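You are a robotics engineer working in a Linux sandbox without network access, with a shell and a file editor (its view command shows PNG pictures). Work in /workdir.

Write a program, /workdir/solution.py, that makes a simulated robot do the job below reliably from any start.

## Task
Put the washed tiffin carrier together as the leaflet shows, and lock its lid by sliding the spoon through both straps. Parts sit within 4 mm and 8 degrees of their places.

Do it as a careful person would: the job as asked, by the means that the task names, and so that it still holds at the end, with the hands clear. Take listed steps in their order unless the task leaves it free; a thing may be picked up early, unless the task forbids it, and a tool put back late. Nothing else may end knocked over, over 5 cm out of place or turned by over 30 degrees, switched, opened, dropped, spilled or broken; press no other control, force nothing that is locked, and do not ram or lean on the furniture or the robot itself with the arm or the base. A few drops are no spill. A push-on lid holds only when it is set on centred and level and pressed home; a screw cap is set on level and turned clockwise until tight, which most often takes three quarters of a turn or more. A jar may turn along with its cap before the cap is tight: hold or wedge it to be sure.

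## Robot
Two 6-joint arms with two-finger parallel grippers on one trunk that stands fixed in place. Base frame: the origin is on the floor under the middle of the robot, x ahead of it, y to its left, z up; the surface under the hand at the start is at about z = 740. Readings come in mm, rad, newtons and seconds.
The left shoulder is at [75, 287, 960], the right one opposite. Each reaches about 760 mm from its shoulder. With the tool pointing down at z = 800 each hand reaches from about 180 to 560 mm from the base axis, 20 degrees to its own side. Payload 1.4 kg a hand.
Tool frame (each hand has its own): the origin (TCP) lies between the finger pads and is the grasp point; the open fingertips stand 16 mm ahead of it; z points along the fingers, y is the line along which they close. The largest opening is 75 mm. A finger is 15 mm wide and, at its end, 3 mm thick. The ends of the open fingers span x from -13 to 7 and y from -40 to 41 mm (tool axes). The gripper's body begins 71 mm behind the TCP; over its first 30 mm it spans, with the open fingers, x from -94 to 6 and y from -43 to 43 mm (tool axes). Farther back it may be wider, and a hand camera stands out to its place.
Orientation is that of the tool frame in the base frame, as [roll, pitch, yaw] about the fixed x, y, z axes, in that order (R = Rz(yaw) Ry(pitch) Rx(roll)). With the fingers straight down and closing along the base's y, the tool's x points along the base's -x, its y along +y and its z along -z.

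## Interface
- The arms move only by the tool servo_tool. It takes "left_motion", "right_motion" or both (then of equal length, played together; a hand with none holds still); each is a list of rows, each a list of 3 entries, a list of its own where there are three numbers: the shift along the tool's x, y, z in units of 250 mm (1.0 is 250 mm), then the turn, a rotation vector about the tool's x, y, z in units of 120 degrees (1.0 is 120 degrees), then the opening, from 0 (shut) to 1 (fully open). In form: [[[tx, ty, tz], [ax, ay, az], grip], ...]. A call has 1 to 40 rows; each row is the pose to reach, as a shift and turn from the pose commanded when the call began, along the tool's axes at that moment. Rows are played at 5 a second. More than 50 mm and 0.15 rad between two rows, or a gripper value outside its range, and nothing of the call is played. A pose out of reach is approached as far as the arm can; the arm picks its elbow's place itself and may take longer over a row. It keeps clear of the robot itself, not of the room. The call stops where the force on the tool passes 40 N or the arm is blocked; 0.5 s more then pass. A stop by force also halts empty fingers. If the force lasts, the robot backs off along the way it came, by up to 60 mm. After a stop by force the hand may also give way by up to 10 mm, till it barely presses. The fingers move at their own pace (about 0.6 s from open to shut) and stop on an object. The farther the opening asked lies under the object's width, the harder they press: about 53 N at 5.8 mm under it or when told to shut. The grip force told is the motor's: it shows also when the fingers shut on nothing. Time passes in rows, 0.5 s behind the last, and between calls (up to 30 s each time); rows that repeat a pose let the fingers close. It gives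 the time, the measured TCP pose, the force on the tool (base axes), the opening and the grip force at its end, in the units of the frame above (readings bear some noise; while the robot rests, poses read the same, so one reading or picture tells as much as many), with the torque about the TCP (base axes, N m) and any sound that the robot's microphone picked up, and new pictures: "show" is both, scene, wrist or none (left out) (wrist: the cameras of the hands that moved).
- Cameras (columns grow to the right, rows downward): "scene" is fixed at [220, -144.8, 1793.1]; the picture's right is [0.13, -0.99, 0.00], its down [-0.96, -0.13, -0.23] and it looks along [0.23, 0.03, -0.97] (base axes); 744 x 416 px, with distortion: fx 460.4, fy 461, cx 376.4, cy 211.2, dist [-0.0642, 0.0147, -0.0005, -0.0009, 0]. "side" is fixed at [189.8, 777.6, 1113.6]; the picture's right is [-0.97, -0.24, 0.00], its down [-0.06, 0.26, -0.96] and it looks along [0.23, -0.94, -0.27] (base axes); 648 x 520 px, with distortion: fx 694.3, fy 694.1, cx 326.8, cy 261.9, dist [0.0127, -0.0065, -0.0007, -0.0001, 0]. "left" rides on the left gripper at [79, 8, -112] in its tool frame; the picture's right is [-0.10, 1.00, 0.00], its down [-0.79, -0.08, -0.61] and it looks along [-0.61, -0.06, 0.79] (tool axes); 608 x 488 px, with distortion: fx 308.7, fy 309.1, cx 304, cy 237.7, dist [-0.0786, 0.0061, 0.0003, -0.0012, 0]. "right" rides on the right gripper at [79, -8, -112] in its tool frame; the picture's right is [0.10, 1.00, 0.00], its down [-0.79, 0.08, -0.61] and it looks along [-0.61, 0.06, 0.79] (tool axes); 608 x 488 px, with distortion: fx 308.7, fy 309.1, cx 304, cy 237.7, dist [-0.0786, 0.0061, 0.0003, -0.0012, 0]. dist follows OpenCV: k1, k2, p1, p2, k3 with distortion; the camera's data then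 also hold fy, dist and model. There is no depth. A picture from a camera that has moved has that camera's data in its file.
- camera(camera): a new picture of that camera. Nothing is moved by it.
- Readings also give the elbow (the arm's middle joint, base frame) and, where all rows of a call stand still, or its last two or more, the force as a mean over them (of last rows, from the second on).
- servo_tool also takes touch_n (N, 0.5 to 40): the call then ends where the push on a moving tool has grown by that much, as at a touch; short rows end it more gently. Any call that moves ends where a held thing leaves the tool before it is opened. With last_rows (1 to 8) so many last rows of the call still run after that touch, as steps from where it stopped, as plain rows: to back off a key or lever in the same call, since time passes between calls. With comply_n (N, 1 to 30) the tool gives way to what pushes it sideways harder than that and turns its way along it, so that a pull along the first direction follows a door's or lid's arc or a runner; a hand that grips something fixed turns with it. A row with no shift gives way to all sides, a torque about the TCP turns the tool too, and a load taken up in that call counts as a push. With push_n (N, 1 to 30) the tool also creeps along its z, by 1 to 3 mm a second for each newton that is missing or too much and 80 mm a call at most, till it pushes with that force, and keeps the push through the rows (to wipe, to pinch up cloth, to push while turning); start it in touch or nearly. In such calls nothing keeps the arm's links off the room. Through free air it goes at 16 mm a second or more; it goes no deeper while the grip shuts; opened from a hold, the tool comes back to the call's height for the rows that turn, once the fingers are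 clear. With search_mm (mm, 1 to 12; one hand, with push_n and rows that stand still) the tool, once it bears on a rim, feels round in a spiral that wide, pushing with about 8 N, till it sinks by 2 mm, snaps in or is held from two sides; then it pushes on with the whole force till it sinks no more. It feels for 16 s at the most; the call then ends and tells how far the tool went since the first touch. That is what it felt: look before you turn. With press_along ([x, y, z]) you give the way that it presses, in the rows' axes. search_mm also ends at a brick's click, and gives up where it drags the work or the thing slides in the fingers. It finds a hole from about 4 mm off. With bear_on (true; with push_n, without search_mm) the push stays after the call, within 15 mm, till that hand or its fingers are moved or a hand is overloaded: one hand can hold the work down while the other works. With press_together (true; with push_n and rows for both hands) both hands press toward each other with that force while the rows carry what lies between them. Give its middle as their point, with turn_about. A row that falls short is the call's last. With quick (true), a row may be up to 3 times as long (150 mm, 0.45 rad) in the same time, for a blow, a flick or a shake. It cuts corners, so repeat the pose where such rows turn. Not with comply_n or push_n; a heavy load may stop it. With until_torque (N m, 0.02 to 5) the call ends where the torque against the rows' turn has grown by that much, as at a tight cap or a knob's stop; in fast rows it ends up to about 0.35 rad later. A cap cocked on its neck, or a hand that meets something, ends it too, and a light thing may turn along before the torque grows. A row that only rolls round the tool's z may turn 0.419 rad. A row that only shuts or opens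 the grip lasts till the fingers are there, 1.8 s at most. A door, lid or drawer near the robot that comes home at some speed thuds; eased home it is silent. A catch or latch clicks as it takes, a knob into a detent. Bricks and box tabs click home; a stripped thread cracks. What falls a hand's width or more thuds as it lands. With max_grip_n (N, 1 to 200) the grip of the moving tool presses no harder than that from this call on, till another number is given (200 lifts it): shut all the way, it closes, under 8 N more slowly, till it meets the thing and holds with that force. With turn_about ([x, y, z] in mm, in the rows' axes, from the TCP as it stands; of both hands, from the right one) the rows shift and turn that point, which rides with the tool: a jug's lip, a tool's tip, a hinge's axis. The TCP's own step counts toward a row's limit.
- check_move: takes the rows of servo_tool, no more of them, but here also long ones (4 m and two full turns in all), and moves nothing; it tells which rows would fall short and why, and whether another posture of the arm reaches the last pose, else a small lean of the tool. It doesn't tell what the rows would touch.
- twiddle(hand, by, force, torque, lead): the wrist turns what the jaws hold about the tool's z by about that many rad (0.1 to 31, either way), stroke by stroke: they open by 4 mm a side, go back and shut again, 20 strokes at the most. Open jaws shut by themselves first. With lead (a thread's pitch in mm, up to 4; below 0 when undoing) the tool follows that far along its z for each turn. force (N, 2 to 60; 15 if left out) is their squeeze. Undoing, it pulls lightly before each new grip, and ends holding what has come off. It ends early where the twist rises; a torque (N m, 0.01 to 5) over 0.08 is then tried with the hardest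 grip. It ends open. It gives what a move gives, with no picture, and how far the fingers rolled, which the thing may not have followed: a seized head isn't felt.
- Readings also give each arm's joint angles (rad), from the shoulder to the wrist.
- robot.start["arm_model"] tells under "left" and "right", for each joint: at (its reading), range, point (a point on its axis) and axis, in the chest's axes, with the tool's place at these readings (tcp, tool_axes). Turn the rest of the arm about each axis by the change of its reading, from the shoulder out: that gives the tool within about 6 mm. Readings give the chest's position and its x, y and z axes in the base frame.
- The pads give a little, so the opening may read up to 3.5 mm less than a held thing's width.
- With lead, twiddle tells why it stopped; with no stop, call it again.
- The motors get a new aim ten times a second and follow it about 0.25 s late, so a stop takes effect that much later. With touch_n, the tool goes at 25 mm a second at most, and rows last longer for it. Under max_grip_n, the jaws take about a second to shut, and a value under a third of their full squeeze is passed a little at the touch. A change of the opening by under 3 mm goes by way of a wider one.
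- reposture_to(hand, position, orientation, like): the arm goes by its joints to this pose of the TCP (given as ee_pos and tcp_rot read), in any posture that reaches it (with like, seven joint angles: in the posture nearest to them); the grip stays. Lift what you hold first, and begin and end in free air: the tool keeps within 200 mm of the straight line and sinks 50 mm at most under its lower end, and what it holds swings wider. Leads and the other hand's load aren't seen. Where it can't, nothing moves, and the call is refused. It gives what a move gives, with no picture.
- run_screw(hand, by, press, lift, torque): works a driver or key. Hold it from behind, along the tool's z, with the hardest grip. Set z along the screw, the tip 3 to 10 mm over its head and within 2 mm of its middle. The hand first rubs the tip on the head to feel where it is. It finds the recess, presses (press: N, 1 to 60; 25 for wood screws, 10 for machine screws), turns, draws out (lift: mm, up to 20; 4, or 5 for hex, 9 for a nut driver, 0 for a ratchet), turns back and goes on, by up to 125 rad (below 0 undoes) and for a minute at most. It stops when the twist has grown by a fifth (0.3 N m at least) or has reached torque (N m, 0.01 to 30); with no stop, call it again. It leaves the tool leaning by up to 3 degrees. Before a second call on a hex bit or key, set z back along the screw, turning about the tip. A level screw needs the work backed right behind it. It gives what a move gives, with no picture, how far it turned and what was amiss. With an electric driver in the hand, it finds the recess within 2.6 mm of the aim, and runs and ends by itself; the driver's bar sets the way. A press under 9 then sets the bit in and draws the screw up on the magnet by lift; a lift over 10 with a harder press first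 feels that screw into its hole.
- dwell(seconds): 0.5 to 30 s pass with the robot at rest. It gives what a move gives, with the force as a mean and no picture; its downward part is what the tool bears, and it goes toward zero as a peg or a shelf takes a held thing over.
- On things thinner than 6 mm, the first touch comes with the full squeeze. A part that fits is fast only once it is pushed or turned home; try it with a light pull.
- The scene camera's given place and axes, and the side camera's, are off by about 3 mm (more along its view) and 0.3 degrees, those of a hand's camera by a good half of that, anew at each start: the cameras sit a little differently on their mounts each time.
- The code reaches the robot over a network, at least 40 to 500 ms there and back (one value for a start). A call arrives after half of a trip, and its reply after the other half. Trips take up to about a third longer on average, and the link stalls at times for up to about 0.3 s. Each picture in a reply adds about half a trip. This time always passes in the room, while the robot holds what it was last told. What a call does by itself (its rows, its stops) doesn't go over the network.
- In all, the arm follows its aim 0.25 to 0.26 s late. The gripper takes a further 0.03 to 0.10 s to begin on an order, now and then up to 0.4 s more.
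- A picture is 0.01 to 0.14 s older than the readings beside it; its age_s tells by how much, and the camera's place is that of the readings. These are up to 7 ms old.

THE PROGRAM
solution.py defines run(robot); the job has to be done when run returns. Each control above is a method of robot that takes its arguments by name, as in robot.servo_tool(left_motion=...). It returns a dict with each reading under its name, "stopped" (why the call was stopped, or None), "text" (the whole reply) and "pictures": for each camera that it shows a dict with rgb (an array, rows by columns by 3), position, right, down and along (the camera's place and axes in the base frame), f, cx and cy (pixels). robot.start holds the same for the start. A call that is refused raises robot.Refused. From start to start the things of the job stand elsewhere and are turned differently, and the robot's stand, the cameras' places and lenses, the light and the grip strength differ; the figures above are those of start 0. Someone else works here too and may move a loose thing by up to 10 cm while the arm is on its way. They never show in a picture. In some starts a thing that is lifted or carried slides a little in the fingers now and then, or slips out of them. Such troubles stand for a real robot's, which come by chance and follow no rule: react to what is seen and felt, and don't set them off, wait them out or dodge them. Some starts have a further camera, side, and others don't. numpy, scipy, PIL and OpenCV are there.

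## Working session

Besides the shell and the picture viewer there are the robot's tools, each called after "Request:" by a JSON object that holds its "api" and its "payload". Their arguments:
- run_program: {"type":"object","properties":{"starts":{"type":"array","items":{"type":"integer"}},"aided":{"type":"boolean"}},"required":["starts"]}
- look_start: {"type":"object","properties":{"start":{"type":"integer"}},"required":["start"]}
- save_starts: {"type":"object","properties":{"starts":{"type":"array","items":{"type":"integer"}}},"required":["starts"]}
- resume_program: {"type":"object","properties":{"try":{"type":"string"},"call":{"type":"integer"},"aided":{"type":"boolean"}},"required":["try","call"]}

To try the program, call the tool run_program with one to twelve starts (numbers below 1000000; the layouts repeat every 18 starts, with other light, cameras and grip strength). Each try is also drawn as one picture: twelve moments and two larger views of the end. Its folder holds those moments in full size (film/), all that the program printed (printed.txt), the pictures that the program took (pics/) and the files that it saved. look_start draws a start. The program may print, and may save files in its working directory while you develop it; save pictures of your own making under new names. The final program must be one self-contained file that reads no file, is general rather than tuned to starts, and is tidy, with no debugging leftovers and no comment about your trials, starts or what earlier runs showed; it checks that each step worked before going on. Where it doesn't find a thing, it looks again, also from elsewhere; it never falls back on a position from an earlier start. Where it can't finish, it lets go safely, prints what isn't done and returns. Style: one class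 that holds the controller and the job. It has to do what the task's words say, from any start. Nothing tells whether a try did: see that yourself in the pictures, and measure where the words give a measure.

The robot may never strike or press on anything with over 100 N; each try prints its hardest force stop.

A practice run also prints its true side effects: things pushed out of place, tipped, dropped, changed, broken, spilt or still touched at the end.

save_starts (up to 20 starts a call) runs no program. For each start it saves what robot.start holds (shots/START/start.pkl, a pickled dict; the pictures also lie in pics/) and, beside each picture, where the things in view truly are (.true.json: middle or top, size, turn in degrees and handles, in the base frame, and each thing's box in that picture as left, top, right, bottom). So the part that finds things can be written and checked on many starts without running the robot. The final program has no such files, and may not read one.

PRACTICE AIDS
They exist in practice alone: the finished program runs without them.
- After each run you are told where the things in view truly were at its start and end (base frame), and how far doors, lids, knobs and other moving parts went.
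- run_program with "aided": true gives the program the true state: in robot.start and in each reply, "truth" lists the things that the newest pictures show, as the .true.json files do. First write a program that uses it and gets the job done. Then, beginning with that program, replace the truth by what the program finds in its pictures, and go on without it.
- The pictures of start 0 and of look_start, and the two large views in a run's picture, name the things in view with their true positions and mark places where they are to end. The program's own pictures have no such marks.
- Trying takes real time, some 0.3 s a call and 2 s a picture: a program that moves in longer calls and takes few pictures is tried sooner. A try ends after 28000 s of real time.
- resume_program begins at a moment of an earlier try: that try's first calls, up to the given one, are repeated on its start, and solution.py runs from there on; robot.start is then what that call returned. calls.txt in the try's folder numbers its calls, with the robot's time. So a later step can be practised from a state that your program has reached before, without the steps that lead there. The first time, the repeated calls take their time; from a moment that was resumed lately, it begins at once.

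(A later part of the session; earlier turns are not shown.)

```bash
cd /workdir && cat src/a_geom.py src/b_mesh.py src/c1_shapes.py src/c2_hand.py src/c3_paint.py src/d1_vision.py
```

```text
import contextlib
import functools
import itertools
from types import SimpleNamespace

import cv2
import numpy as np
from scipy import ndimage
from scipy.spatial.transform import Rotation

inv = np.linalg.inv
norm = np.linalg.norm
DEG = np.pi / 180
TABLE = 740.0
HANDS = ("left", "right")


# ---------------------------------------------------------------- poses

def rotation(vector):
    return cv2.Rodrigues(np.array(vector, float))[0]


def rotvec(matrix):
    return Rotation.from_matrix(matrix[..., :3, :3]).as_rotvec()


def pose(place=(0, 0, 0), axes=np.eye(3)):
    out = np.eye(4)
    out[:3, :3], out[:3, 3] = axes, place
    return out


def shift(x=0.0, y=0.0, z=0.0):
    return pose((x, y, z))


def turn(x=0.0, y=0.0, z=0.0):
    return pose(axes=rotation((x, y, z)))


def upright(x, y, yaw, z=TABLE):
    return shift(x, y, z) @ turn(z=yaw)


def nudge(step):
    return pose(step[:3], rotation(step[3:]))


def carry(frame, points):
    """Points given in a frame (or a stack of frames), in the frame's parent."""
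    return np.asarray(points, float) @ np.swapaxes(frame[..., :3, :3], -1, -2) + (
        frame[:3, 3] if frame.ndim == 2 else frame[..., None, :3, 3])


def yaw_of(frame):
    return np.arctan2(frame[1, 0], frame[0, 0])


def lean_of(frame):
    return np.arccos(np.clip(frame[2, 2], -1, 1))


def wrap(angle, period=2 * np.pi):
    return (angle + period / 2) % period - period / 2


def unit(vectors):
    return vectors / (norm(vectors, axis=-1, keepdims=True) + 1e-12)


def twists(frame):
    """Maps a small shift and turn in a frame's own axes to a twist about the base's origin."""
    axes = frame[:3, :3]
    return np.block([[axes, np.cross(frame[:3, 3], axes.T).T], [np.zeros((3, 3)), axes]])


# ---------------------------------------------------------------- shapes of the parts

(WOOD, GREEN, YELLOW, RED, CREAM, STEEL, STRAP, BLACK, BLUE, ORANGE, PINK, ANY) = range(12)


def lathe(profile, paints, sides, stretch=1.0, middle=0.0):
    """Faces of a turned body; the profile of (radius, height) runs from below, round the outside."""
    angle = np.linspace(0, 2 * np.pi, sides + 1)
    ring = np.c_[stretch * np.cos(angle), np.sin(angle), 0 * angle] * (1 + (np.pi / sides) ** 2 / 3)
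    rings = [ring * radius + (middle, 0, z) for radius, z in profile]
    return [([low[i], low[i + 1], high[i + 1], high[i]], paint)
            for low, high, paint in zip(rings, rings[1:], paints) for i in range(sides)]


def block(low, high, paint, side_paint=None):
    """Faces of a solid between two anticlockwise quadrilaterals."""
    walls = [([low[i - 1], low[i], high[i], high[i - 1]], side_paint or paint) for i in range(4)]
    return walls + [(low[::-1], paint), (high, paint)]


def plate(x0, x1, y0, y1, z):
    return [(x0, y0, z), (x1, y0, z), (x1, y1, z), (x0, y1, z)]


def box(x0, x1, y0, y1, z0, z1, *paints):
    return block(plate(x0, x1, y0, y1, z0), plate(x0, x1, y0, y1, z1), *paints)


def around(solids, count):
    return [[(carry(turn(z=2 * np.pi * k / count), corners), paint) for corners, paint in solid]
            for solid in solids for k in range(count)]


def mesh(solids):
    """The faces of some solids, and their edges cut into short pieces."""
    faces = np.array([corners for solid in solids for corners, _ in solid], float)
    paints = np.array([paint for solid in solids for _, paint in solid])
    owners = [k for k, solid in enumerate(solids) for _ in solid]
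    normals = unit(np.cross(faces[:, 2] - faces[:, 0], faces[:, 3] - faces[:, 1]))
    met, pieces, pairs = {}, [], []
    for f, i in itertools.product(range(len(faces)), range(4)):
        a, b = faces[f, i - 1], faces[f, i]
        other = met.setdefault((owners[f], *sorted([tuple(a.round(3)), tuple(b.round(3))])), f)
        if norm(b - a) > 1 and (normals[f] @ normals[other] < 0.9999 or paints[f] != paints[other]):
            cuts = np.linspace(a, b, int(norm(b - a) / 9.7) + 2)
            pieces += zip(cuts, cuts[1:])
            pairs += [(f, other)] * (len(cuts) - 1)
    first, second = np.array(pairs).T
    sharp = ((normals[first] * normals[second]).sum(1) < 0.6) | (paints[first] != paints[second])
    return SimpleNamespace(faces=faces, paints=paints, normals=normals, edges=np.array(pieces),
                           first=first, second=second, sharp=sharp)


def ears(top):
    span = (top - 4, top, STEEL, ANY)
    return around([box(53.5, 60.5, -14.5, 14.5, *span), box(66.5, 71.5, -14.5, 14.5, *span),
                   box(60.5, 66.5, 10.5, 14.5, *span), box(60.5, 66.5, -14.5, -10.5, *span)], 2)


def tin(paint):
    profile = [(0, 0), (50, 0), (50, 4.2), (55, 4.2), (55, 45.7), (52.7, 45.7), (52.7, 7), (0, 7)]
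    return [lathe(profile, [ANY] * 3 + [paint] * 2 + [CREAM] * 2, 40), *ears(39.7)]


def strap():
    x = (62.1, 65)
    return [box(49, 62.1, -8.9, 8.9, 0, 3.9, STEEL, ANY),
            box(*x, -8.9, -5.75, 0, 152, STRAP), box(*x, 5.75, 8.9, 0, 152, STRAP),
            box(*x, -5.75, 5.75, 0, 140.2, STEEL, STRAP), box(*x, -5.75, 5.75, 147.5, 152, STRAP),
            block(plate(*x, -8.9, 8.9, 152), plate(*x, -4, 4, 160.8), STEEL, STRAP)]


def spoon():
    tip = [[(-81.5, -1.5, z), (-71.5, -4.2, z), (-71.5, 4.2, z), (-81.5, 1.5, z)] for z in (0, 3.9)]
    return [box(-71.5, 81, -4.2, 4.2, 0, 3.9, PINK), block(*tip, PINK),
            lathe([(0, -3), (9.1, -1.7), (15, 1.5), (16.6, 4.4), (0, 4.4)], [PINK] * 4, 24, 1.4, 101)]


SHAPES = {name: mesh(solids) for name, solids in {
    "frame": [lathe([(0, 0), (50.1, 0), (50.1, 3.9), (0, 3.9)], [ANY, ANY, STEEL], 40), *around(strap(), 2)],
    "green": tin(GREEN),
    "rack": [lathe([(0, 5), (49.7, 5), (49.7, 6.9), (0, 6.9)], [ANY, ANY, STEEL], 40),
             lathe([(0, 6.9), (6.6, 6.9), (6.6, 30.8), (0, 30.8)], [BLACK] * 3, 14)],
    "yellow": tin(YELLOW),
    "divider": [lathe([(0, 0), (6.4, 0), (6.4, 30.9), (0, 30.9)], [BLUE] * 3, 14),
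                *around([box(6, 49.2, -1.5, 1.5, 0, 25.7, BLUE)], 3)],
    "red": tin(RED),
    "cup": [lathe([(0, 0), (21, 0), (25.2, 28.2), (23.1, 28.2), (20, 2.1), (0, 2.1)], [ORANGE] * 5, 28)],
    "lid": [lathe([(0, 0), (50, 0), (50, 5), (54.6, 5), (54.6, 9.6), (0, 9.6)], [ANY] * 4 + [CREAM], 40), *ears(10.4),
            box(-8.5, 8.5, -24.4, 24.4, 35, 43.1, BLACK), *around([box(-7.8, 7.8, 21, 24, 9.6, 35, ANY)], 2)],
    "spoon": spoon(),
}.items()}
# In how many equal steps round its axis each part looks the same.
FOLDS = {"frame": 2, "green": 2, "rack": 72, "yellow": 2, "divider": 3, "red": 2, "cup": 72, "lid": 2, "spoon": 1}


def finger(margin):
    """One finger with its pad on y = 0, grown by a margin."""
    cuts = [plate(x0 - margin, 6 + margin, -margin, y1 + margin, z) for x0, y1, z in
            ((-85, 25, -71), (-41, 19, -40), (-21, 7, -10), (-2, 2.5, 16 + margin))]
    return [block(low, high, BLACK) for low, high in zip(cuts, cuts[1:])]


FINGERS = (mesh(finger(2.5)), mesh([[([(x, -y, z) for x, y, z in corners[::-1]], paint) for corners, paint in solid]
                                    for solid in finger(2.5)]))
PALM = mesh([box(-96, 9, -58, 58, -130, -64, BLACK)])


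def hand_screens(tool, opening):
    return [(PALM, tool), (FINGERS[0], tool @ shift(y=opening / 2)), (FINGERS[1], tool @ shift(y=-opening / 2))]


# Each paint's colour as (log red/green, log blue/green, log brightness): its mean, and the rows that whiten it.
PAINTS = np.array([
    [(0, 0, 0), (0, 0, 0), (0, 0, 0), (0, 0, 0)],  # wood
    [(-0.19, -0.23, 4.66), (8.2, 0, 0), (-3.6, 9.6, 0), (-0.2, -1.7, 2.8)],  # green
    [(0.17, -0.48, 5.08), (17.5, 0, 0), (4.9, 4.7, 0), (0.9, -2, 3.3)],  # yellow
    [(0.43, -0.13, 5), (6.4, 0, 0), (4.3, 10.1, 0), (1, -1.5, 2.9)],  # red
    [(0.04, -0.09, 5.17), (17.1, 0, 0), (3.6, 13.6, 0), (-0.5, -0.4, 3.6)],  # cream
    [(0.02, -0.04, 5.1), (18.5, 0, 0), (4.7, 15.1, 0), (0.2, -0.7, 3.2)],  # steel
    [(0.1, -0.13, 4.72), (15.1, 0, 0), (7.3, 11, 0), (0.1, -0.6, 3.6)],  # strap
    [(0.04, -0.05, 4.23), (15.5, 0, 0), (6.7, 12.4, 0), (0.1, 0.1, 2.6)],  # black
    [(-0.2, 0.26, 4.79), (11.5, 0, 0), (11, 6.7, 0), (0.9, -0.7, 2.7)],  # blue
    [(0.53, -0.79, 4.96), (14.2, 0, 0), (4.7, 2.9, 0), (0.6, -0.6, 3.7)],  # orange
    [(0.59, 0.19, 5.38), (10.5, 0, 0), (-5.4, 11.6, 0), (1.1, -0.4, 5.4)],  # pink
    [(0, 0, 0), (0, 0, 0), (0, 0, 0), (0, 0, 0)],  # any
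])
PAINT_MEAN, PAINT_WEIGHT = PAINTS[:, 0].astype(np.float32), PAINTS[:, 1:].astype(np.float32)


# ---------------------------------------------------------------- edges in pictures

STEP = 0.5  # px between the samples of a profile across an edge
SEEN, LIKELY, SURE = 0.46, 0.6, 0.74  # support for a part: enough where it is expected, enough anywhere, beyond doubt


def camera_pose(picture):
    axes = np.array([picture["right"], picture["down"], picture["along"]], float).T
    return pose(picture["position"], Rotation.from_matrix(axes).as_matrix())


def project(picture, points):
    """Pixels of points given in the camera's axes; those out of its sight land far outside."""
    depth = np.maximum(points[..., 2], 1e-3)
    x, y = np.clip(points[..., 0] / depth, -3, 3), np.clip(points[..., 1] / depth, -3, 3)
    k1, k2, p1, p2, k3 = picture.get("dist", np.zeros(5))
    r2 = np.minimum(x * x + y * y, 2.5)
    radial = 1 + r2 * (k1 + r2 * (k2 + r2 * k3))
    u = x * radial + 2 * p1 * x * y + p2 * (r2 + 2 * x * x)
    v = y * radial + p1 * (r2 + 2 * y * y) + 2 * p2 * x * y
    return np.stack([picture["f"] * u + picture["cx"], picture.get("fy", picture["f"]) * v + picture["cy"]], -1)


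def in_picture(picture, pixels, margin=3):
    rows, columns = picture["rgb"].shape[:2]
    return ((pixels > margin) & (pixels < (columns - 1 - margin, rows - 1 - margin))).all(-1)


def sample(image, pixels):
    flat = pixels.reshape(-1, 2).astype(np.float32)
    sheet = np.pad(flat, ((0, 256 - len(flat) % 256), (0, 0))).reshape(-1, 256, 2)
    values = cv2.remap(image, sheet, None, cv2.INTER_LINEAR, borderMode=cv2.BORDER_REPLICATE)
    return values.reshape(sheet.size // 2, -1)[:len(flat)].reshape(pixels.shape[:-1] + image.shape[2:])


def cast(bodies, rays):
    """Depth, paint, normal and body that each ray (z = 1) meets first; bodies are (mesh, pose in the camera)."""
    depth, paint = np.full(len(rays), 1e5), np.full(len(rays), ANY)
    normal, owner = np.zeros((len(rays), 3)), np.full(len(rays), -1)
    for k, (shape, where) in enumerate(bodies):
        faces, normals = carry(where, shape.faces), shape.normals @ where[:3, :3].T
        offsets = (faces[:, 0] * normals).sum(1)
        front = (offsets < 0) & (faces[..., 2].max(1) > 5)
        if not front.any():
            continue
        faces, normals, offsets = faces[front], normals[front], offsets[front]
        flat = (faces[..., :2] / np.maximum(faces[..., 2:], 1)).reshape(-1, 2)
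        near = np.flatnonzero(((rays[:, :2] > flat.min(0)) & (rays[:, :2] < flat.max(0))).all(1))
        walls = np.cross(faces, np.roll(faces, 1, 1)).astype(np.float32)
        some = rays[near].astype(np.float32)
        inside = np.logical_and.reduce([some @ walls[:, i].T >= -1e-3 for i in range(4)])
        ray, face = np.nonzero(inside)
        ray = near[ray]
        hit = offsets[face] / np.minimum((rays[ray] * normals[face]).sum(1), -1e-9)
        np.minimum.at(depth, ray, hit)
        ray, face = ray[hit <= depth[ray]], face[hit <= depth[ray]]
        paint[ray], normal[ray], owner[ray] = shape.paints[front][face], normals[face], k
    return depth, paint, normal, owner


def visible_edges(picture, bodies, screens=()):
    """The pieces of the bodies' edges that the picture should show, with the paint on either side."""
    ends, owner, radius = [], [], []
    for k, (shape, where) in enumerate(bodies):
        front = ((inv(where)[:3, 3] - shape.faces[:, 0]) * shape.normals).sum(1) > 0
        one, two = front[shape.first], front[shape.second]
        plain = (one & (shape.paints[shape.first] != ANY)) | (two & (shape.paints[shape.second] != ANY))
        chosen = np.flatnonzero(((one != two) | shape.sharp) & plain)
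        ends.append(carry(where, shape.edges[chosen]))
        owner.append(np.full(len(chosen), k))
        radius.append(norm(shape.edges[chosen].mean(1)[:, :2], axis=1))
    ends, owner, radius = np.concatenate(ends), np.concatenate(owner), np.concatenate(radius)
    pixels = project(picture, ends)
    keep = (in_picture(picture, pixels) & (ends[..., 2] > 25)).all(1) & (norm(pixels[:, 1] - pixels[:, 0], axis=1) > 1.2)
    ends, owner, radius, pixels = ends[keep], owner[keep], radius[keep], pixels[keep]
    flat = ends / ends[..., 2:]
    across = np.cross((0, 0, 1), unit(flat[:, 1] - flat[:, 0])) / picture["f"]
    points = np.einsum("pe,nec->npc", [[0.8, 0.2], [0.2, 0.8]], ends)
    rays = (points / points[..., 2:])[:, :, None] + np.multiply.outer(across, [-2.4, -1.2, -0.05, 0.05, 1.2, 2.4]).transpose(0, 2, 1)[:, None]
    depth, paint, normal, met = (a.reshape(rays.shape[:3] + a.shape[1:])
                                 for a in cast([*bodies, *screens], rays.reshape(-1, 3)))
    behind = depth - points[..., 2:]
    free = (behind[..., 2:4].max(2) > -0.5) & (met < len(bodies)).all(2) & (met == owner[:, None, None]).any(2)
    flush = (normal[:, :, [0, 2, 3]] * normal[:, :, [2, 3, 5]]).sum(3) > 0.8
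    alike = (paint[..., 2] == paint[..., 3]) | np.isin(paint[..., 2:4], (STEEL, STRAP)).all(2)
    faint = alike & (abs(behind[..., 2:4]).max(2) < 4) & (flush[..., 1] | ~flush[..., 0] | ~flush[..., 2])
    keep = (free & ~faint).all(1)
    middle, pixels = ends[keep].mean(1), pixels[keep]
    along = pixels[:, 1] - pixels[:, 0]
    across = unit(along)[:, ::-1] * (-1, 1)
    moved = project(picture, middle[:, None] + 0.01 * np.eye(3)) - project(picture, middle)[:, None]
    return SimpleNamespace(middle=middle, pixels=pixels, along=along, across=across, owner=owner[keep],
                           pull=np.einsum("nkc,nc->nk", moved, across) / 0.01, paints=paint[keep, 0][:, [1, 4]],
                           radius=radius[keep])


def colour_features(rgb):
    logs = np.log(rgb + 12.0)
    return np.stack([logs[..., 0] - logs[..., 1], logs[..., 2] - logs[..., 1], np.minimum(logs.max(-1), 5.4)], -1)


def edge_candidates(picture, edges, reach):
    """For each piece, the offsets and merits of the edges that are seen across it."""
    offsets = np.arange(-reach - 2, reach + 2.1, STEP)
    points = edges.pixels[:, :1] + np.linspace(0.1, 0.9, 7)[:, None] * edges.along[:, None]
    pixels = points[:, :, None] + offsets[:, None] * edges.across[:, None, None]
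    profile = sample(picture["rgb"], pixels).mean(1)
    slope = norm(ndimage.gaussian_filter1d(profile, 1.0, axis=1, order=1), axis=2) / STEP
    before, after = np.roll(slope, 1, 1), np.roll(slope, -1, 1)
    peak = (slope > before) & (slope >= after) & (abs(offsets) <= reach) & in_picture(picture, pixels[:, 3], 1)
    place = offsets + STEP * 0.5 * (after - before) / np.maximum(2 * slope - before - after, 1e-6)
    contrast = slope / (profile.mean(2) + 40)
    merit = peak * contrast ** 2 / (contrast ** 2 + 0.09 ** 2)
    merit *= np.minimum(1, 2.5 * slope / (ndimage.maximum_filter1d(slope, 11, axis=1) + 1e-6)) ** 2
    features = colour_features(profile)
    for side, roll in ((0, 3), (1, -3)):
        merit *= 0.15 + 0.85 * np.roll(paint_match(features, edges.paints[:, side, None]), roll, 1)
    best = np.argsort(-merit, axis=1)[:, :3 + reach // 6]
    merit = np.take_along_axis(merit, best, 1)
    return np.where(merit > 0, np.take_along_axis(place, best, 1), 0), merit


def paint_match(features, paints):
    """How well colours suit paints, from 0 to 1."""
    off = features - PAINT_MEAN[paints]
    return 1 / (1 + (np.einsum("...i,...ij->...j", off, PAINT_WEIGHT[paints]) ** 2).sum(-1) ** 2 / 64)


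def match_edges(design, offsets, merits, weights, origin, tries, widths):
    """The most likely z, a standard normal, where design @ (z - origin) should equal one offset of each row."""
    strength, axes = np.linalg.eigh(design.T @ design)
    axes = axes.T[::-1][:max(1, (strength > 0.04).sum())]
    small = (design @ axes.T).astype(np.float32)
    aims = (offsets + (design @ origin)[:, None]).astype(np.float32)
    merits, weights = merits.astype(np.float32), weights.astype(np.float32)
    guess = np.random.default_rng(len(design)).standard_normal((tries, len(axes))).astype(np.float32)
    guess[:, 8:] *= 0.5
    guess[0] = axes @ origin
    for width in widths:
        for _ in range(5):
            miss = aims - (guess @ small.T)[..., None]
            share = merits * np.exp(np.maximum(-0.5 * (miss / width) ** 2, -30))
            total = share.sum(2) + 0.12
            trust = weights * (1 - 0.12 / total)
            stiffness = (small.T * trust.mean(0)) @ small / width ** 2 + np.eye(len(axes))
            force = (weights * (share * miss).sum(2) / total) @ small / width ** 2 - guess
            score = np.log(total) @ weights - 0.5 * (guess ** 2).sum(1)
            guess = guess + (force @ inv(stiffness)).astype(np.float32)
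        order = np.argsort(-score)
        guess, trust = guess[order], trust[order]
        seen = guess[:80] @ small.T
        twin = np.triu(abs(seen[:, None] - seen).max(2) < 0.4 * width, 1).any(0)
        guess = guess[:80][~twin][:max(4, len(guess) // 3)]
    return guess[0] @ axes, trust[0] / weights


def support(trust, radius, stands_free):
    """The share of a part's edges that were met; its ears, straps, knob or bowl have to be met as well."""
    bands = [(radius > 57, 0.11), (radius > 85, 0.2), ((radius < 30) & stands_free, 0.2)]
    shares = [trust[band].mean() + grace for band, grace in bands if band.sum() >= 6]
    return min([trust.mean(), *shares]) if len(trust) >= 10 else 0
```

```bash
cd /workdir && cat src/d2_finder.py src/e_arm.py src/e_bent.py src/f_plan.py
```

```text
# ---------------------------------------------------------------- finding the parts by their colours

WOOD_COLOUR = np.array([140, 115, 89], np.float32)
CELL = 4.0
GRID = np.stack(np.meshgrid(np.arange(120, 1000, CELL), np.arange(-700, 700, CELL), TABLE, indexing="ij"), -1)[:, :, 0]


def rings(radii, z, angles=range(0, 360, 30)):
    return np.array([(r * np.cos(a * DEG), r * np.sin(a * DEG), z) for r in radii for a in angles])


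def landmarks(name):
    """Lots of points that show a known paint from anywhere above: those that tell a part's place, and its yaw."""
    beside = [a for a in range(0, 360, 30) if a % 180]
    if name == "frame":
        return ([(STEEL, rings([4, 20, 44], 4)), (WOOD, rings([58], 2, beside)), (STEEL, rings([3], 22))],
                [(STEEL, rings([54, 58], 4, [-5, 0, 5, 175, 180, 185])),
                 (STRAP, np.concatenate([rings([63.5], z, [0, 180]) for z in range(10, 150, 20)]))])
    if name == "rack":
        return ([(STEEL, rings([27, 45], 7)), (WOOD, rings([58], 4, range(0, 360, 15))),
                 (BLACK, np.concatenate([rings([2], z, [0, 120, 240]) for z in (18, 28)]))], [])
    if name == "divider":
        return ([(BLUE, rings([3], 22))],
                [(BLUE, rings(range(12, 48, 5), 15, [0, 120, 240])), (WOOD, rings([30, 45], 10, [60, 180, 300]))])
    if name == "cup":
        return [(ORANGE, rings([8, 16, 22], 27)), (WOOD, rings([35], 15))], []
    if name == "lid":
        return ([(CREAM, rings([40, 50], 10)), (WOOD, rings([64], 5, beside)), (BLACK, rings([3], 41))],
                [(BLACK, rings([7, 14, 21], 41, [80, 100, 260, 280])),
                 (STEEL, rings([58, 69], 10, [-9, 0, 9, 171, 180, 189]))])
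    if name == "spoon":
        return ([(PINK, rings([1], 4))],
                [(PINK, rings(range(-75, 80, 10), 4, [0])), (PINK, rings([12], 3) + (101, 0, 0))])
    return ([(CREAM, rings([8, 28, 46], 46)), (WOOD, rings([72], 25, beside)),
             (GREEN + TINS.index(name), rings([55], 43, range(0, 360, 15)))],
            [(STEEL, rings([64, 69], 40, [-10, -8, 8, 10, 170, 172, 188, 190]))])


def glimpse(picture, camera, image, points):
    """An image's values where some points of the base frame show in the picture; zero outside it."""
    pixels = project(picture, carry(inv(camera), points))
    return sample(image, pixels) * in_picture(picture, pixels, 0).reshape(pixels.shape[:-1] + (1,) * (image.ndim - 2))


def colour_gains(picture):
    """The gains that take a camera's colour cast away, as told by the wood, the warmest large thing in view."""
    colours = glimpse(picture, camera_pose(picture), cv2.blur(picture["rgb"], (3, 3)), GRID[50:120, 100:280]).reshape(-1, 3)
    gains = np.log(WOOD_COLOUR / np.r_[colours[colours.min(1) > 25], [WOOD_COLOUR]])
    casts = gains - gains.mean(1, keepdims=True)
    cast = np.percentile(casts[:, 2] - casts[:, 0], 78) * np.array([-0.5, 0, 0.5])
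    for _ in range(5):
        near = np.argsort(norm(casts - cast, axis=1))[:len(casts) // 3 + 1]
        cast = np.median(casts[near], 0)
    return np.exp(np.clip(cast, -0.15, 0.15) + 0.6 * np.median(gains[near].mean(1))).astype(np.float32)


def balanced(picture, gains):
    return {**picture, "rgb": np.minimum(picture["rgb"] * gains, 255 * gains.min())}


def paint_maps(picture):
    """How well each pixel suits each paint."""
    features = colour_features(cv2.GaussianBlur(picture["rgb"], (0, 0), 0.6))
    wood = 1 / (1 + (((features - colour_features(WOOD_COLOUR))[..., :2] / (0.065, 0.085)) ** 2).sum(-1) ** 3)
    others = np.array([paint_match(features, paint) for paint in range(1, ANY)])
    return np.array([wood, *(others * (others / others.max(0)) ** 2 * (1 - wood))], np.float32)


def spot(picture, camera, maps, name, places):
    """The likeliest poses of a part that stands on one of the places, with scores from 0 to 1."""
    def score(lots, yaws):
        shares = [glimpse(picture, camera, maps[paint], places[:, None, None] + points @ about(2, -yaws)).mean(2)
                  for paint, points in lots]
        return np.exp(np.log(np.array(shares) + 0.03).mean(0))

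    round_lots, other_lots = landmarks(name)
    places = places[np.argsort(-score(round_lots, np.zeros(1))[:, 0])[:500]]
    yaws = np.arange(0, 2 * np.pi / FOLDS[name] - 0.01, (3 if name == "spoon" else 6) * DEG)
    scores, found = score(round_lots + other_lots, yaws), []
    while len(found) < 4 and scores.max() > 0.4:
        place, yaw = np.unravel_index(scores.argmax(), scores.shape)
        found.append((scores.max(), pose(places[place]) @ turn(z=yaws[yaw])))
        scores[norm(places - places[place], axis=1) < 30] = 0
    return found


def tin_at(picture, camera, where):
    """Which tin stands at a pose, by the hue of its rim."""
    rim = colour_features(glimpse(picture, camera, picture["rgb"], carry(where, rings([53.9], 45.7, range(0, 360, 6)))))
    return TINS[np.argmax(unit(PAINT_MEAN[[GREEN, YELLOW, RED], :2]) @ rim.mean(0)[:2])]


def table_cells(picture, camera, maps):
    """The cells that show bare wood, and those that belong to the table at all."""
    wood = ndimage.binary_opening(ndimage.uniform_filter(glimpse(picture, camera, maps[WOOD], GRID), 3) > 0.5)
    labels, _ = ndimage.label(ndimage.binary_dilation(wood, iterations=4))
    wood &= labels == np.bincount(labels[wood], minlength=1).argmax()
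    near = ndimage.distance_transform_edt(~wood, CELL) < 130
    return wood, ndimage.distance_transform_edt(near, CELL) > 115


# ---------------------------------------------------------------- the arms

# Joints of either arm: heading, shoulder, elbow, wrist pitch, wrist swing, roll.
ROOT = {"left": np.array([60.0, 300.0, 960.0]), "right": np.array([60.0, -300.0, 960.0])}
SHOULDER, UPPER_ARM, FOREARM, ELBOW_BEND, WRIST = 20.0, 264.0, 252.2, 0.2402, 74.0
WRIST_TO_TCP = np.array([44.0, 0.0, 166.3])
JOINT_LOW = np.array([-2.5, -1.53, ELBOW_BEND + 0.25, -1.535, -1.535, -2.06])
JOINT_HIGH = np.array([2.5, 2.05, 2.9, 1.535, 1.535, 2.06])
DEAD_BAND = np.array([0.010, 0.022, 0.018, 0.016, 0.015, 0.015])  # by this a moving joint trails its command


def about(axis, angles):
    """Rotation matrices about one axis, for an array of angles."""
    out = np.zeros(np.shape(angles) + (3, 3))
    i, j = (axis + 1) % 3, (axis + 2) % 3
    out[..., axis, axis] = 1
    out[..., i, i] = out[..., j, j] = np.cos(angles)
    out[..., j, i], out[..., i, j] = np.sin(angles), -np.sin(angles)
    return out


def linkage(hand, joints):
    """The tool's pose, and a point and the axis of each joint, for one posture or an array of them."""
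    q = np.moveaxis(np.asarray(joints, float), -1, 0)
    heading = about(2, q[0])
    upper, fore, wrist = (heading @ about(1, a) for a in (q[1], q[1] + q[2] - ELBOW_BEND, q[1] + q[2] + q[3]))
    shoulder = ROOT[hand] + SHOULDER * heading[..., 0]
    elbow = shoulder + UPPER_ARM * upper[..., 2]
    cuff = elbow + FOREARM * fore[..., 2]
    middle = cuff + WRIST * wrist[..., 2]
    tool = np.tile(np.eye(4), q[0].shape + (1, 1))
    tool[..., :3, :3] = wrist @ about(0, q[4]) @ about(2, q[5])
    tool[..., :3, 3] = middle + tool[..., :3, :3] @ WRIST_TO_TCP
    points = np.stack([ROOT[hand] + 0 * middle, shoulder, elbow, cuff, middle, middle], -2)
    axes = np.stack([heading[..., 2], *[heading[..., 1]] * 3, wrist[..., 0], tool[..., :3, 2]], -2)
    return tool, points, axes


def forward(hand, joints):
    return linkage(hand, joints)[0]


def inverse(hand, tool):
    """The joints for one pose of the tool or an array of them; beyond reach the elbow comes out straight."""
    axes = tool[..., :3, :3]
    middle = tool[..., :3, 3] - axes @ WRIST_TO_TCP - ROOT[hand]
    heading = np.arctan2(middle[..., 1], middle[..., 0])
    local = about(2, -heading) @ axes
    pitch = np.arctan2(local[..., 0, 2], local[..., 2, 2]) % (2 * np.pi)
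    swing, roll = -np.arcsin(np.clip(local[..., 1, 2], -1, 1)), np.arctan2(local[..., 1, 0], local[..., 1, 1])
    out = norm(middle[..., :2], axis=-1) - SHOULDER - WRIST * np.sin(pitch)
    up = middle[..., 2] - WRIST * np.cos(pitch)
    bend = np.arccos(np.clip((out ** 2 + up ** 2 - UPPER_ARM ** 2 - FOREARM ** 2) / (2 * UPPER_ARM * FOREARM), -1, 1))
    shoulder = np.arctan2(out, up) - np.arctan2(FOREARM * np.sin(bend), UPPER_ARM + FOREARM * np.cos(bend))
    elbow = bend + ELBOW_BEND
    return np.stack([heading, shoulder, elbow, pitch - shoulder - elbow, swing, roll], -1)


def leeway(joints):
    """How far the nearest joint is from its end; below zero the posture cannot be reached."""
    return np.minimum(joints - JOINT_LOW, JOINT_HIGH - joints).min(-1)


def pointing(heading, tilt=0.0):
    """The fingers down, the camera behind them, then tilted to point along the heading."""
    return turn(z=heading) @ turn(y=np.pi - tilt)


# The true arm differs from its readings: by its base's pose, its joints' zeros, their sag under the hand's weight,
# a part that wanders with the posture, and the hand's seat on the wrist.
WANDER = np.array([0.002, 0.002, 0.002, 0.003, 0.003, 0.003])
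ARM_DOUBT = np.r_[4, 4, 5, [0.008] * 3, [0.01] * 3, [0.025] * 3, 0, 2e-5, 2e-5, 2e-4, 2e-4, 0, WANDER, 4, 4, 5, [0.03] * 3]


def levers(tool, points, axes, centre=(-44, 0, -100)):
    """The lever about each joint of a weight at a point in the tool's axes, by default the hand's own."""
    return (np.cross(carry(tool, [centre]) - points, (0, 0, -1)) * axes).sum(-1)


def arm_errors(hand, joints, errors):
    """What an arm's errors do to its base, to its joints and to its hand."""
    base, zeros, sag, wander, seat = errors.reshape(5, 6)
    return (pose(ROOT[hand]) @ nudge(base) @ pose(-ROOT[hand]),
            zeros + wander + sag * levers(*linkage(hand, joints)), nudge(seat))


def true_tool(hand, joints, errors):
    base, slip, seat = arm_errors(hand, joints, errors)
    return base @ forward(hand, joints + slip) @ seat


def true_inverse(hand, tool, errors):
    base, slip, seat = arm_errors(hand, inverse(hand, tool), errors)
    joints = inverse(hand, inv(base) @ tool @ inv(seat))
    return joints - arm_errors(hand, joints - slip, errors)[1]


def error_twists(hand, joints):
    """The twist of the tool for each of the arm's errors."""
    tool, points, axes = linkage(hand, joints)
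    turning = np.c_[np.cross(points, axes), axes].T
    return np.c_[twists(pose(ROOT[hand])), turning, turning * levers(tool, points, axes), turning, twists(tool)]


def raised(hand, joints, level):
    """Postures that lift the tool to a level, drawing it in where it would leave the arm's reach."""
    tool = forward(hand, joints)
    way = [joints]
    for rise in np.linspace(0, level - tool[2, 3], max(0, int((level - tool[2, 3]) / 25 + 1.9)))[1:]:
        inward = np.arange(0, 250, 5)[:, None] * (-np.cos(joints[0]), -np.sin(joints[0]), 0)
        options = inverse(hand, np.array([shift(x, y, rise) @ tool for x, y, _ in inward]))
        way.append(np.clip(options[np.argmax(options[:, 2] > JOINT_LOW[2])], JOINT_LOW, JOINT_HIGH))
    return way


def paced(hand, postures, step):
    """A way through some postures in steps of about so many mm, easing in and out."""
    dense = np.concatenate([np.linspace(a, b, 12) for a, b in zip(postures, postures[1:])])
    tools = forward(hand, dense)
    moves = inv(tools[:-1]) @ tools[1:]
    lengths = np.maximum(norm(moves[:, :3, 3], axis=1), 300 * norm(rotvec(moves), axis=1))
    gone = np.r_[0, np.cumsum(lengths + 1e-9)]
    count = int(gone[-1] / step) + 3
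    speed = np.minimum(np.minimum(np.arange(count), np.arange(count)[::-1]) + 1, 3)
    return np.array([np.interp(np.cumsum(speed) / speed.sum() * gone[-1], gone, joint) for joint in dense.T]).T


def as_row(move, grip):
    return [(move[:3, 3] / 250).tolist(), (rotvec(move) / (120 * DEG)).tolist(), grip]


def trim(effects, miss):
    """The turn of the joints that best makes up for a miss, given that each joint that moves adds a jerk of its own."""
    jerks = np.array([0.002, 0.002, 0.002, 0.001, 0.001, 0.001])
    best = (np.inf, None)
    for used in list(itertools.product((0, 1), repeat=6))[1:]:
        turns = np.linalg.lstsq(effects * used, miss, rcond=None)[0]
        scatter = jerks * used * (1 + (abs(turns) < 2 * jerks))
        cost = ((miss - effects @ turns) ** 2).sum() + ((effects * scatter) ** 2).sum()
        best = min(best, (cost, turns), key=lambda option: option[0])
    return best[1]


# ---------------------------------------------------------------- grasps and room

TINS = ("green", "yellow", "red")
ORDER = ("green", "rack", "yellow", "divider", "red", "cup", "lid", "spoon")
SEATS = dict(zip(ORDER, (3.9, 10.9, 45.5, 52.5, 87.1, 94.1, 128.7, 140.2)))  # heights in the frame
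STRAP_TOP, STRAP_OUTSIDE, STRAP_INSIDE = 161.0, 65.0, 62.1
EAR_UNDERSIDE = {"green": 35.7, "yellow": 35.7, "red": 35.7, "lid": 6.4}
SPOON_TIP, SLOT_PLAY, REST_HEIGHT = 81.5, 1.6, 16.0
SPOON_START = SPOON_TIP + STRAP_OUTSIDE + 22
# The radius within which no other part stands; the parts that are easiest to tell come first.
CORES = {"spoon": 0, "divider": 10, "cup": 18, "lid": 45, "green": 45, "yellow": 45, "red": 45, "rack": 40, "frame": 40}


def outline(shape):
    """Points on a shape's edges, some 6 mm apart."""
    points = shape.edges.reshape(-1, 3)
    return points[np.unique((points // 6).astype(int), axis=0, return_index=True)[1]]


OUTLINES = {name: outline(shape) for name, shape in SHAPES.items()}
SIZES = {name: SimpleNamespace(low=points.min(0), high=points.max(0), radius=norm(points[:, :2], axis=1).max())
         for name, points in OUTLINES.items()}
SPOON_REST = outline(mesh([box(-42, 79, -14, 14, -16, 3, WOOD)]))
HAND_BULK = np.array(list(itertools.product((-105, -55, 0, 55, 105), (-55, 0, 55), (-220, -160, -100)))
                     + list(itertools.product((-60, 0), (-55, 0, 55), (-50, 10))))
FINGERTIPS = np.array(list(itertools.product((-2, 6), (-20, 20), [16])))
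TRUNK = np.array([(x, y, z) for x, z in ((60, 900), (100, 900), (150, 900), (150, 870), (150, 845)) for y in range(-460, 461, 20)]
                 + [ROOT[hand] + point for hand in HANDS for z in (-40, -10, 20) for point in rings([48], z)])
WEIGHTS = dict(zip(("frame", *ORDER), (2.7, 1.1, 0.5, 1.1, 0.2, 1.1, 0.1, 0.9, 0.2)))  # N


def grasps(name):
    """The ways to hold a part: the tool's pose on it, the opening to come with, and how much each is disliked."""
    found = []

    def add(place, headings, opening, cost=0.0, tilts=range(0, 56, 8), best=24, leans=(0,)):
        for heading, tilt, lean in itertools.product(headings, tilts, leans):
            hold = pose(place) @ turn(z=heading * DEG) @ turn(x=lean * DEG) @ shift(0.15 * tilt - 9) @ pointing(0, tilt * DEG)
            found.append((hold, opening, cost + ((tilt - best) / 20) ** 2 + (lean / 7) ** 2))

    if name in TINS:
        for side, off in itertools.product((90, 270), range(-60, 61, 10)):
            add(rings([53.8], 41, [side + off])[0], (side + off - 90, side + off + 90), 24, (off / 30) ** 2)
    elif name == "frame":
        for x in (-63.5, 63.5):
            add((x, 0, 135), (-90, 90), 36)
    elif name == "rack":
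        add((0, 0, 28), range(0, 360, 15), 34)
    elif name == "divider":
        for arm in (0, 120, 240):
            add(rings([27], 26, [arm])[0], (arm,), 20, best=16)
            add(rings([33], 26, [arm])[0], (arm + 180,), 20, 2, best=16)
    elif name == "cup":
        add((0, 0, 26), range(0, 360, 15), 66)
    elif name == "lid":
        add((0, 0, 39), (-90, 90), 40)
        add((0, 0, 39), (0, 180), 68, 0.7)
    else:
        add((101, 0, 6), (180,), 52, tilts=(12, 21, 30, 36), best=30, leans=(-14, -7, 0, 7, 14))
        add((103, 0, 15), (180,), 48, 5, tilts=(12, 21, 30), best=30)
    return SimpleNamespace(**dict(zip(("holds", "openings", "costs"), map(np.array, zip(*found)))))


def beyond(values, low, high):
    return np.maximum(low - values, values - high)


def hand_gap(points, opening, roll):
    """How far points in the tool's axes are from the fingers, the body, the wrist and the camera."""
    x, y, z = points.T
    side = abs(y) - opening / 2
    out, across = np.sin(roll) * y - np.cos(roll) * (x + 44), np.cos(roll) * y + np.sin(roll) * (x + 44)
    solids = [(beyond(side, 0, np.interp(-z, (-16, 10, 40, 60), (3, 7, 19, 25))), beyond(z, -60, 16),
               np.maximum(beyond(x, -95, 6), 0.67 * (1.1 * z - 25 - x))),
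              (beyond(x, -95, 7), abs(y) - max(43, opening / 2 + 26), beyond(z, -90, -53)),
              (np.hypot(x + 44, y) - 33, beyond(z, -260, -85)),
              (beyond(out, 0, 85), abs(across) - 31, beyond(z, -195, -95)),
              (beyond(x, -15, 86), abs(y) - 12, beyond(z, -129, -112)),
              (np.hypot(x - 86, z + 122) - 17, abs(y) - 22)]
    return np.sqrt(np.min([sum(np.maximum(d, 0) ** 2 for d in solid) for solid in solids], 0))


def part_gap(points, name):
    """How far points in a part's axes are from the drum or box that it fits in."""
    size = SIZES[name]
    x, y, z = beyond(points, size.low, size.high).T
    flat = np.maximum.reduce([x, y, norm(points[:, :2], axis=1) - size.radius, 0 * x])
    return np.hypot(flat, np.maximum(z, 0))


def room(tool, roll, opening, obstacles, load=None):
    """The gap between a hand, with the (name, pose) of what it carries, and the table or the nearest obstacle."""
    near = carry(inv(tool), obstacles[(abs(obstacles - carry(tool, (0, 0, -60))) < (230, 230, 260)).all(1)])
    gap = min(hand_gap(near, opening, roll).min(initial=99), carry(tool, (86, 0, -122))[2] - 20 - TABLE)
    if load:
        gap = part_gap(carry(inv(load[1]), near), load[0]).min(initial=gap)
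    return gap


def strain(joints):
    """A cost for coming near the joints' ends or for stretching out; endless for a posture that cannot be reached."""
    spare = leeway(joints)
    cost = (np.maximum(0.25 - spare, 0) / 0.16) ** 2 + (np.maximum(1.05 - joints[..., 2], 0) / 0.22) ** 2
    return np.where(spare > 0.02, cost, np.inf)


def footprint(points):
    """The cells inside the hull of some points."""
    cells = np.zeros(GRID.shape[:2], np.uint8)
    index = np.rint((points[:, 1::-1] - GRID[0, 0, 1::-1]) / CELL).astype(np.int32)
    return cv2.fillConvexPoly(cells, cv2.convexHull(index), 1) > 0


def clutter(bare):
    """Points on whatever else stands on or behind the table, taken to be the taller the wider it is."""
    behind_front_edge = np.cumsum(bare, 0) > 5
    depth = ndimage.distance_transform_edt(ndimage.binary_opening(behind_front_edge & ~bare), CELL)
    tops = GRID + np.multiply.outer(np.minimum(15 + 3.5 * depth, 70 + 1.7 * depth), (0, 0, 1))
    return tops[::3, ::3][((depth > 0) & (depth < 125))[::3, ::3]]
```

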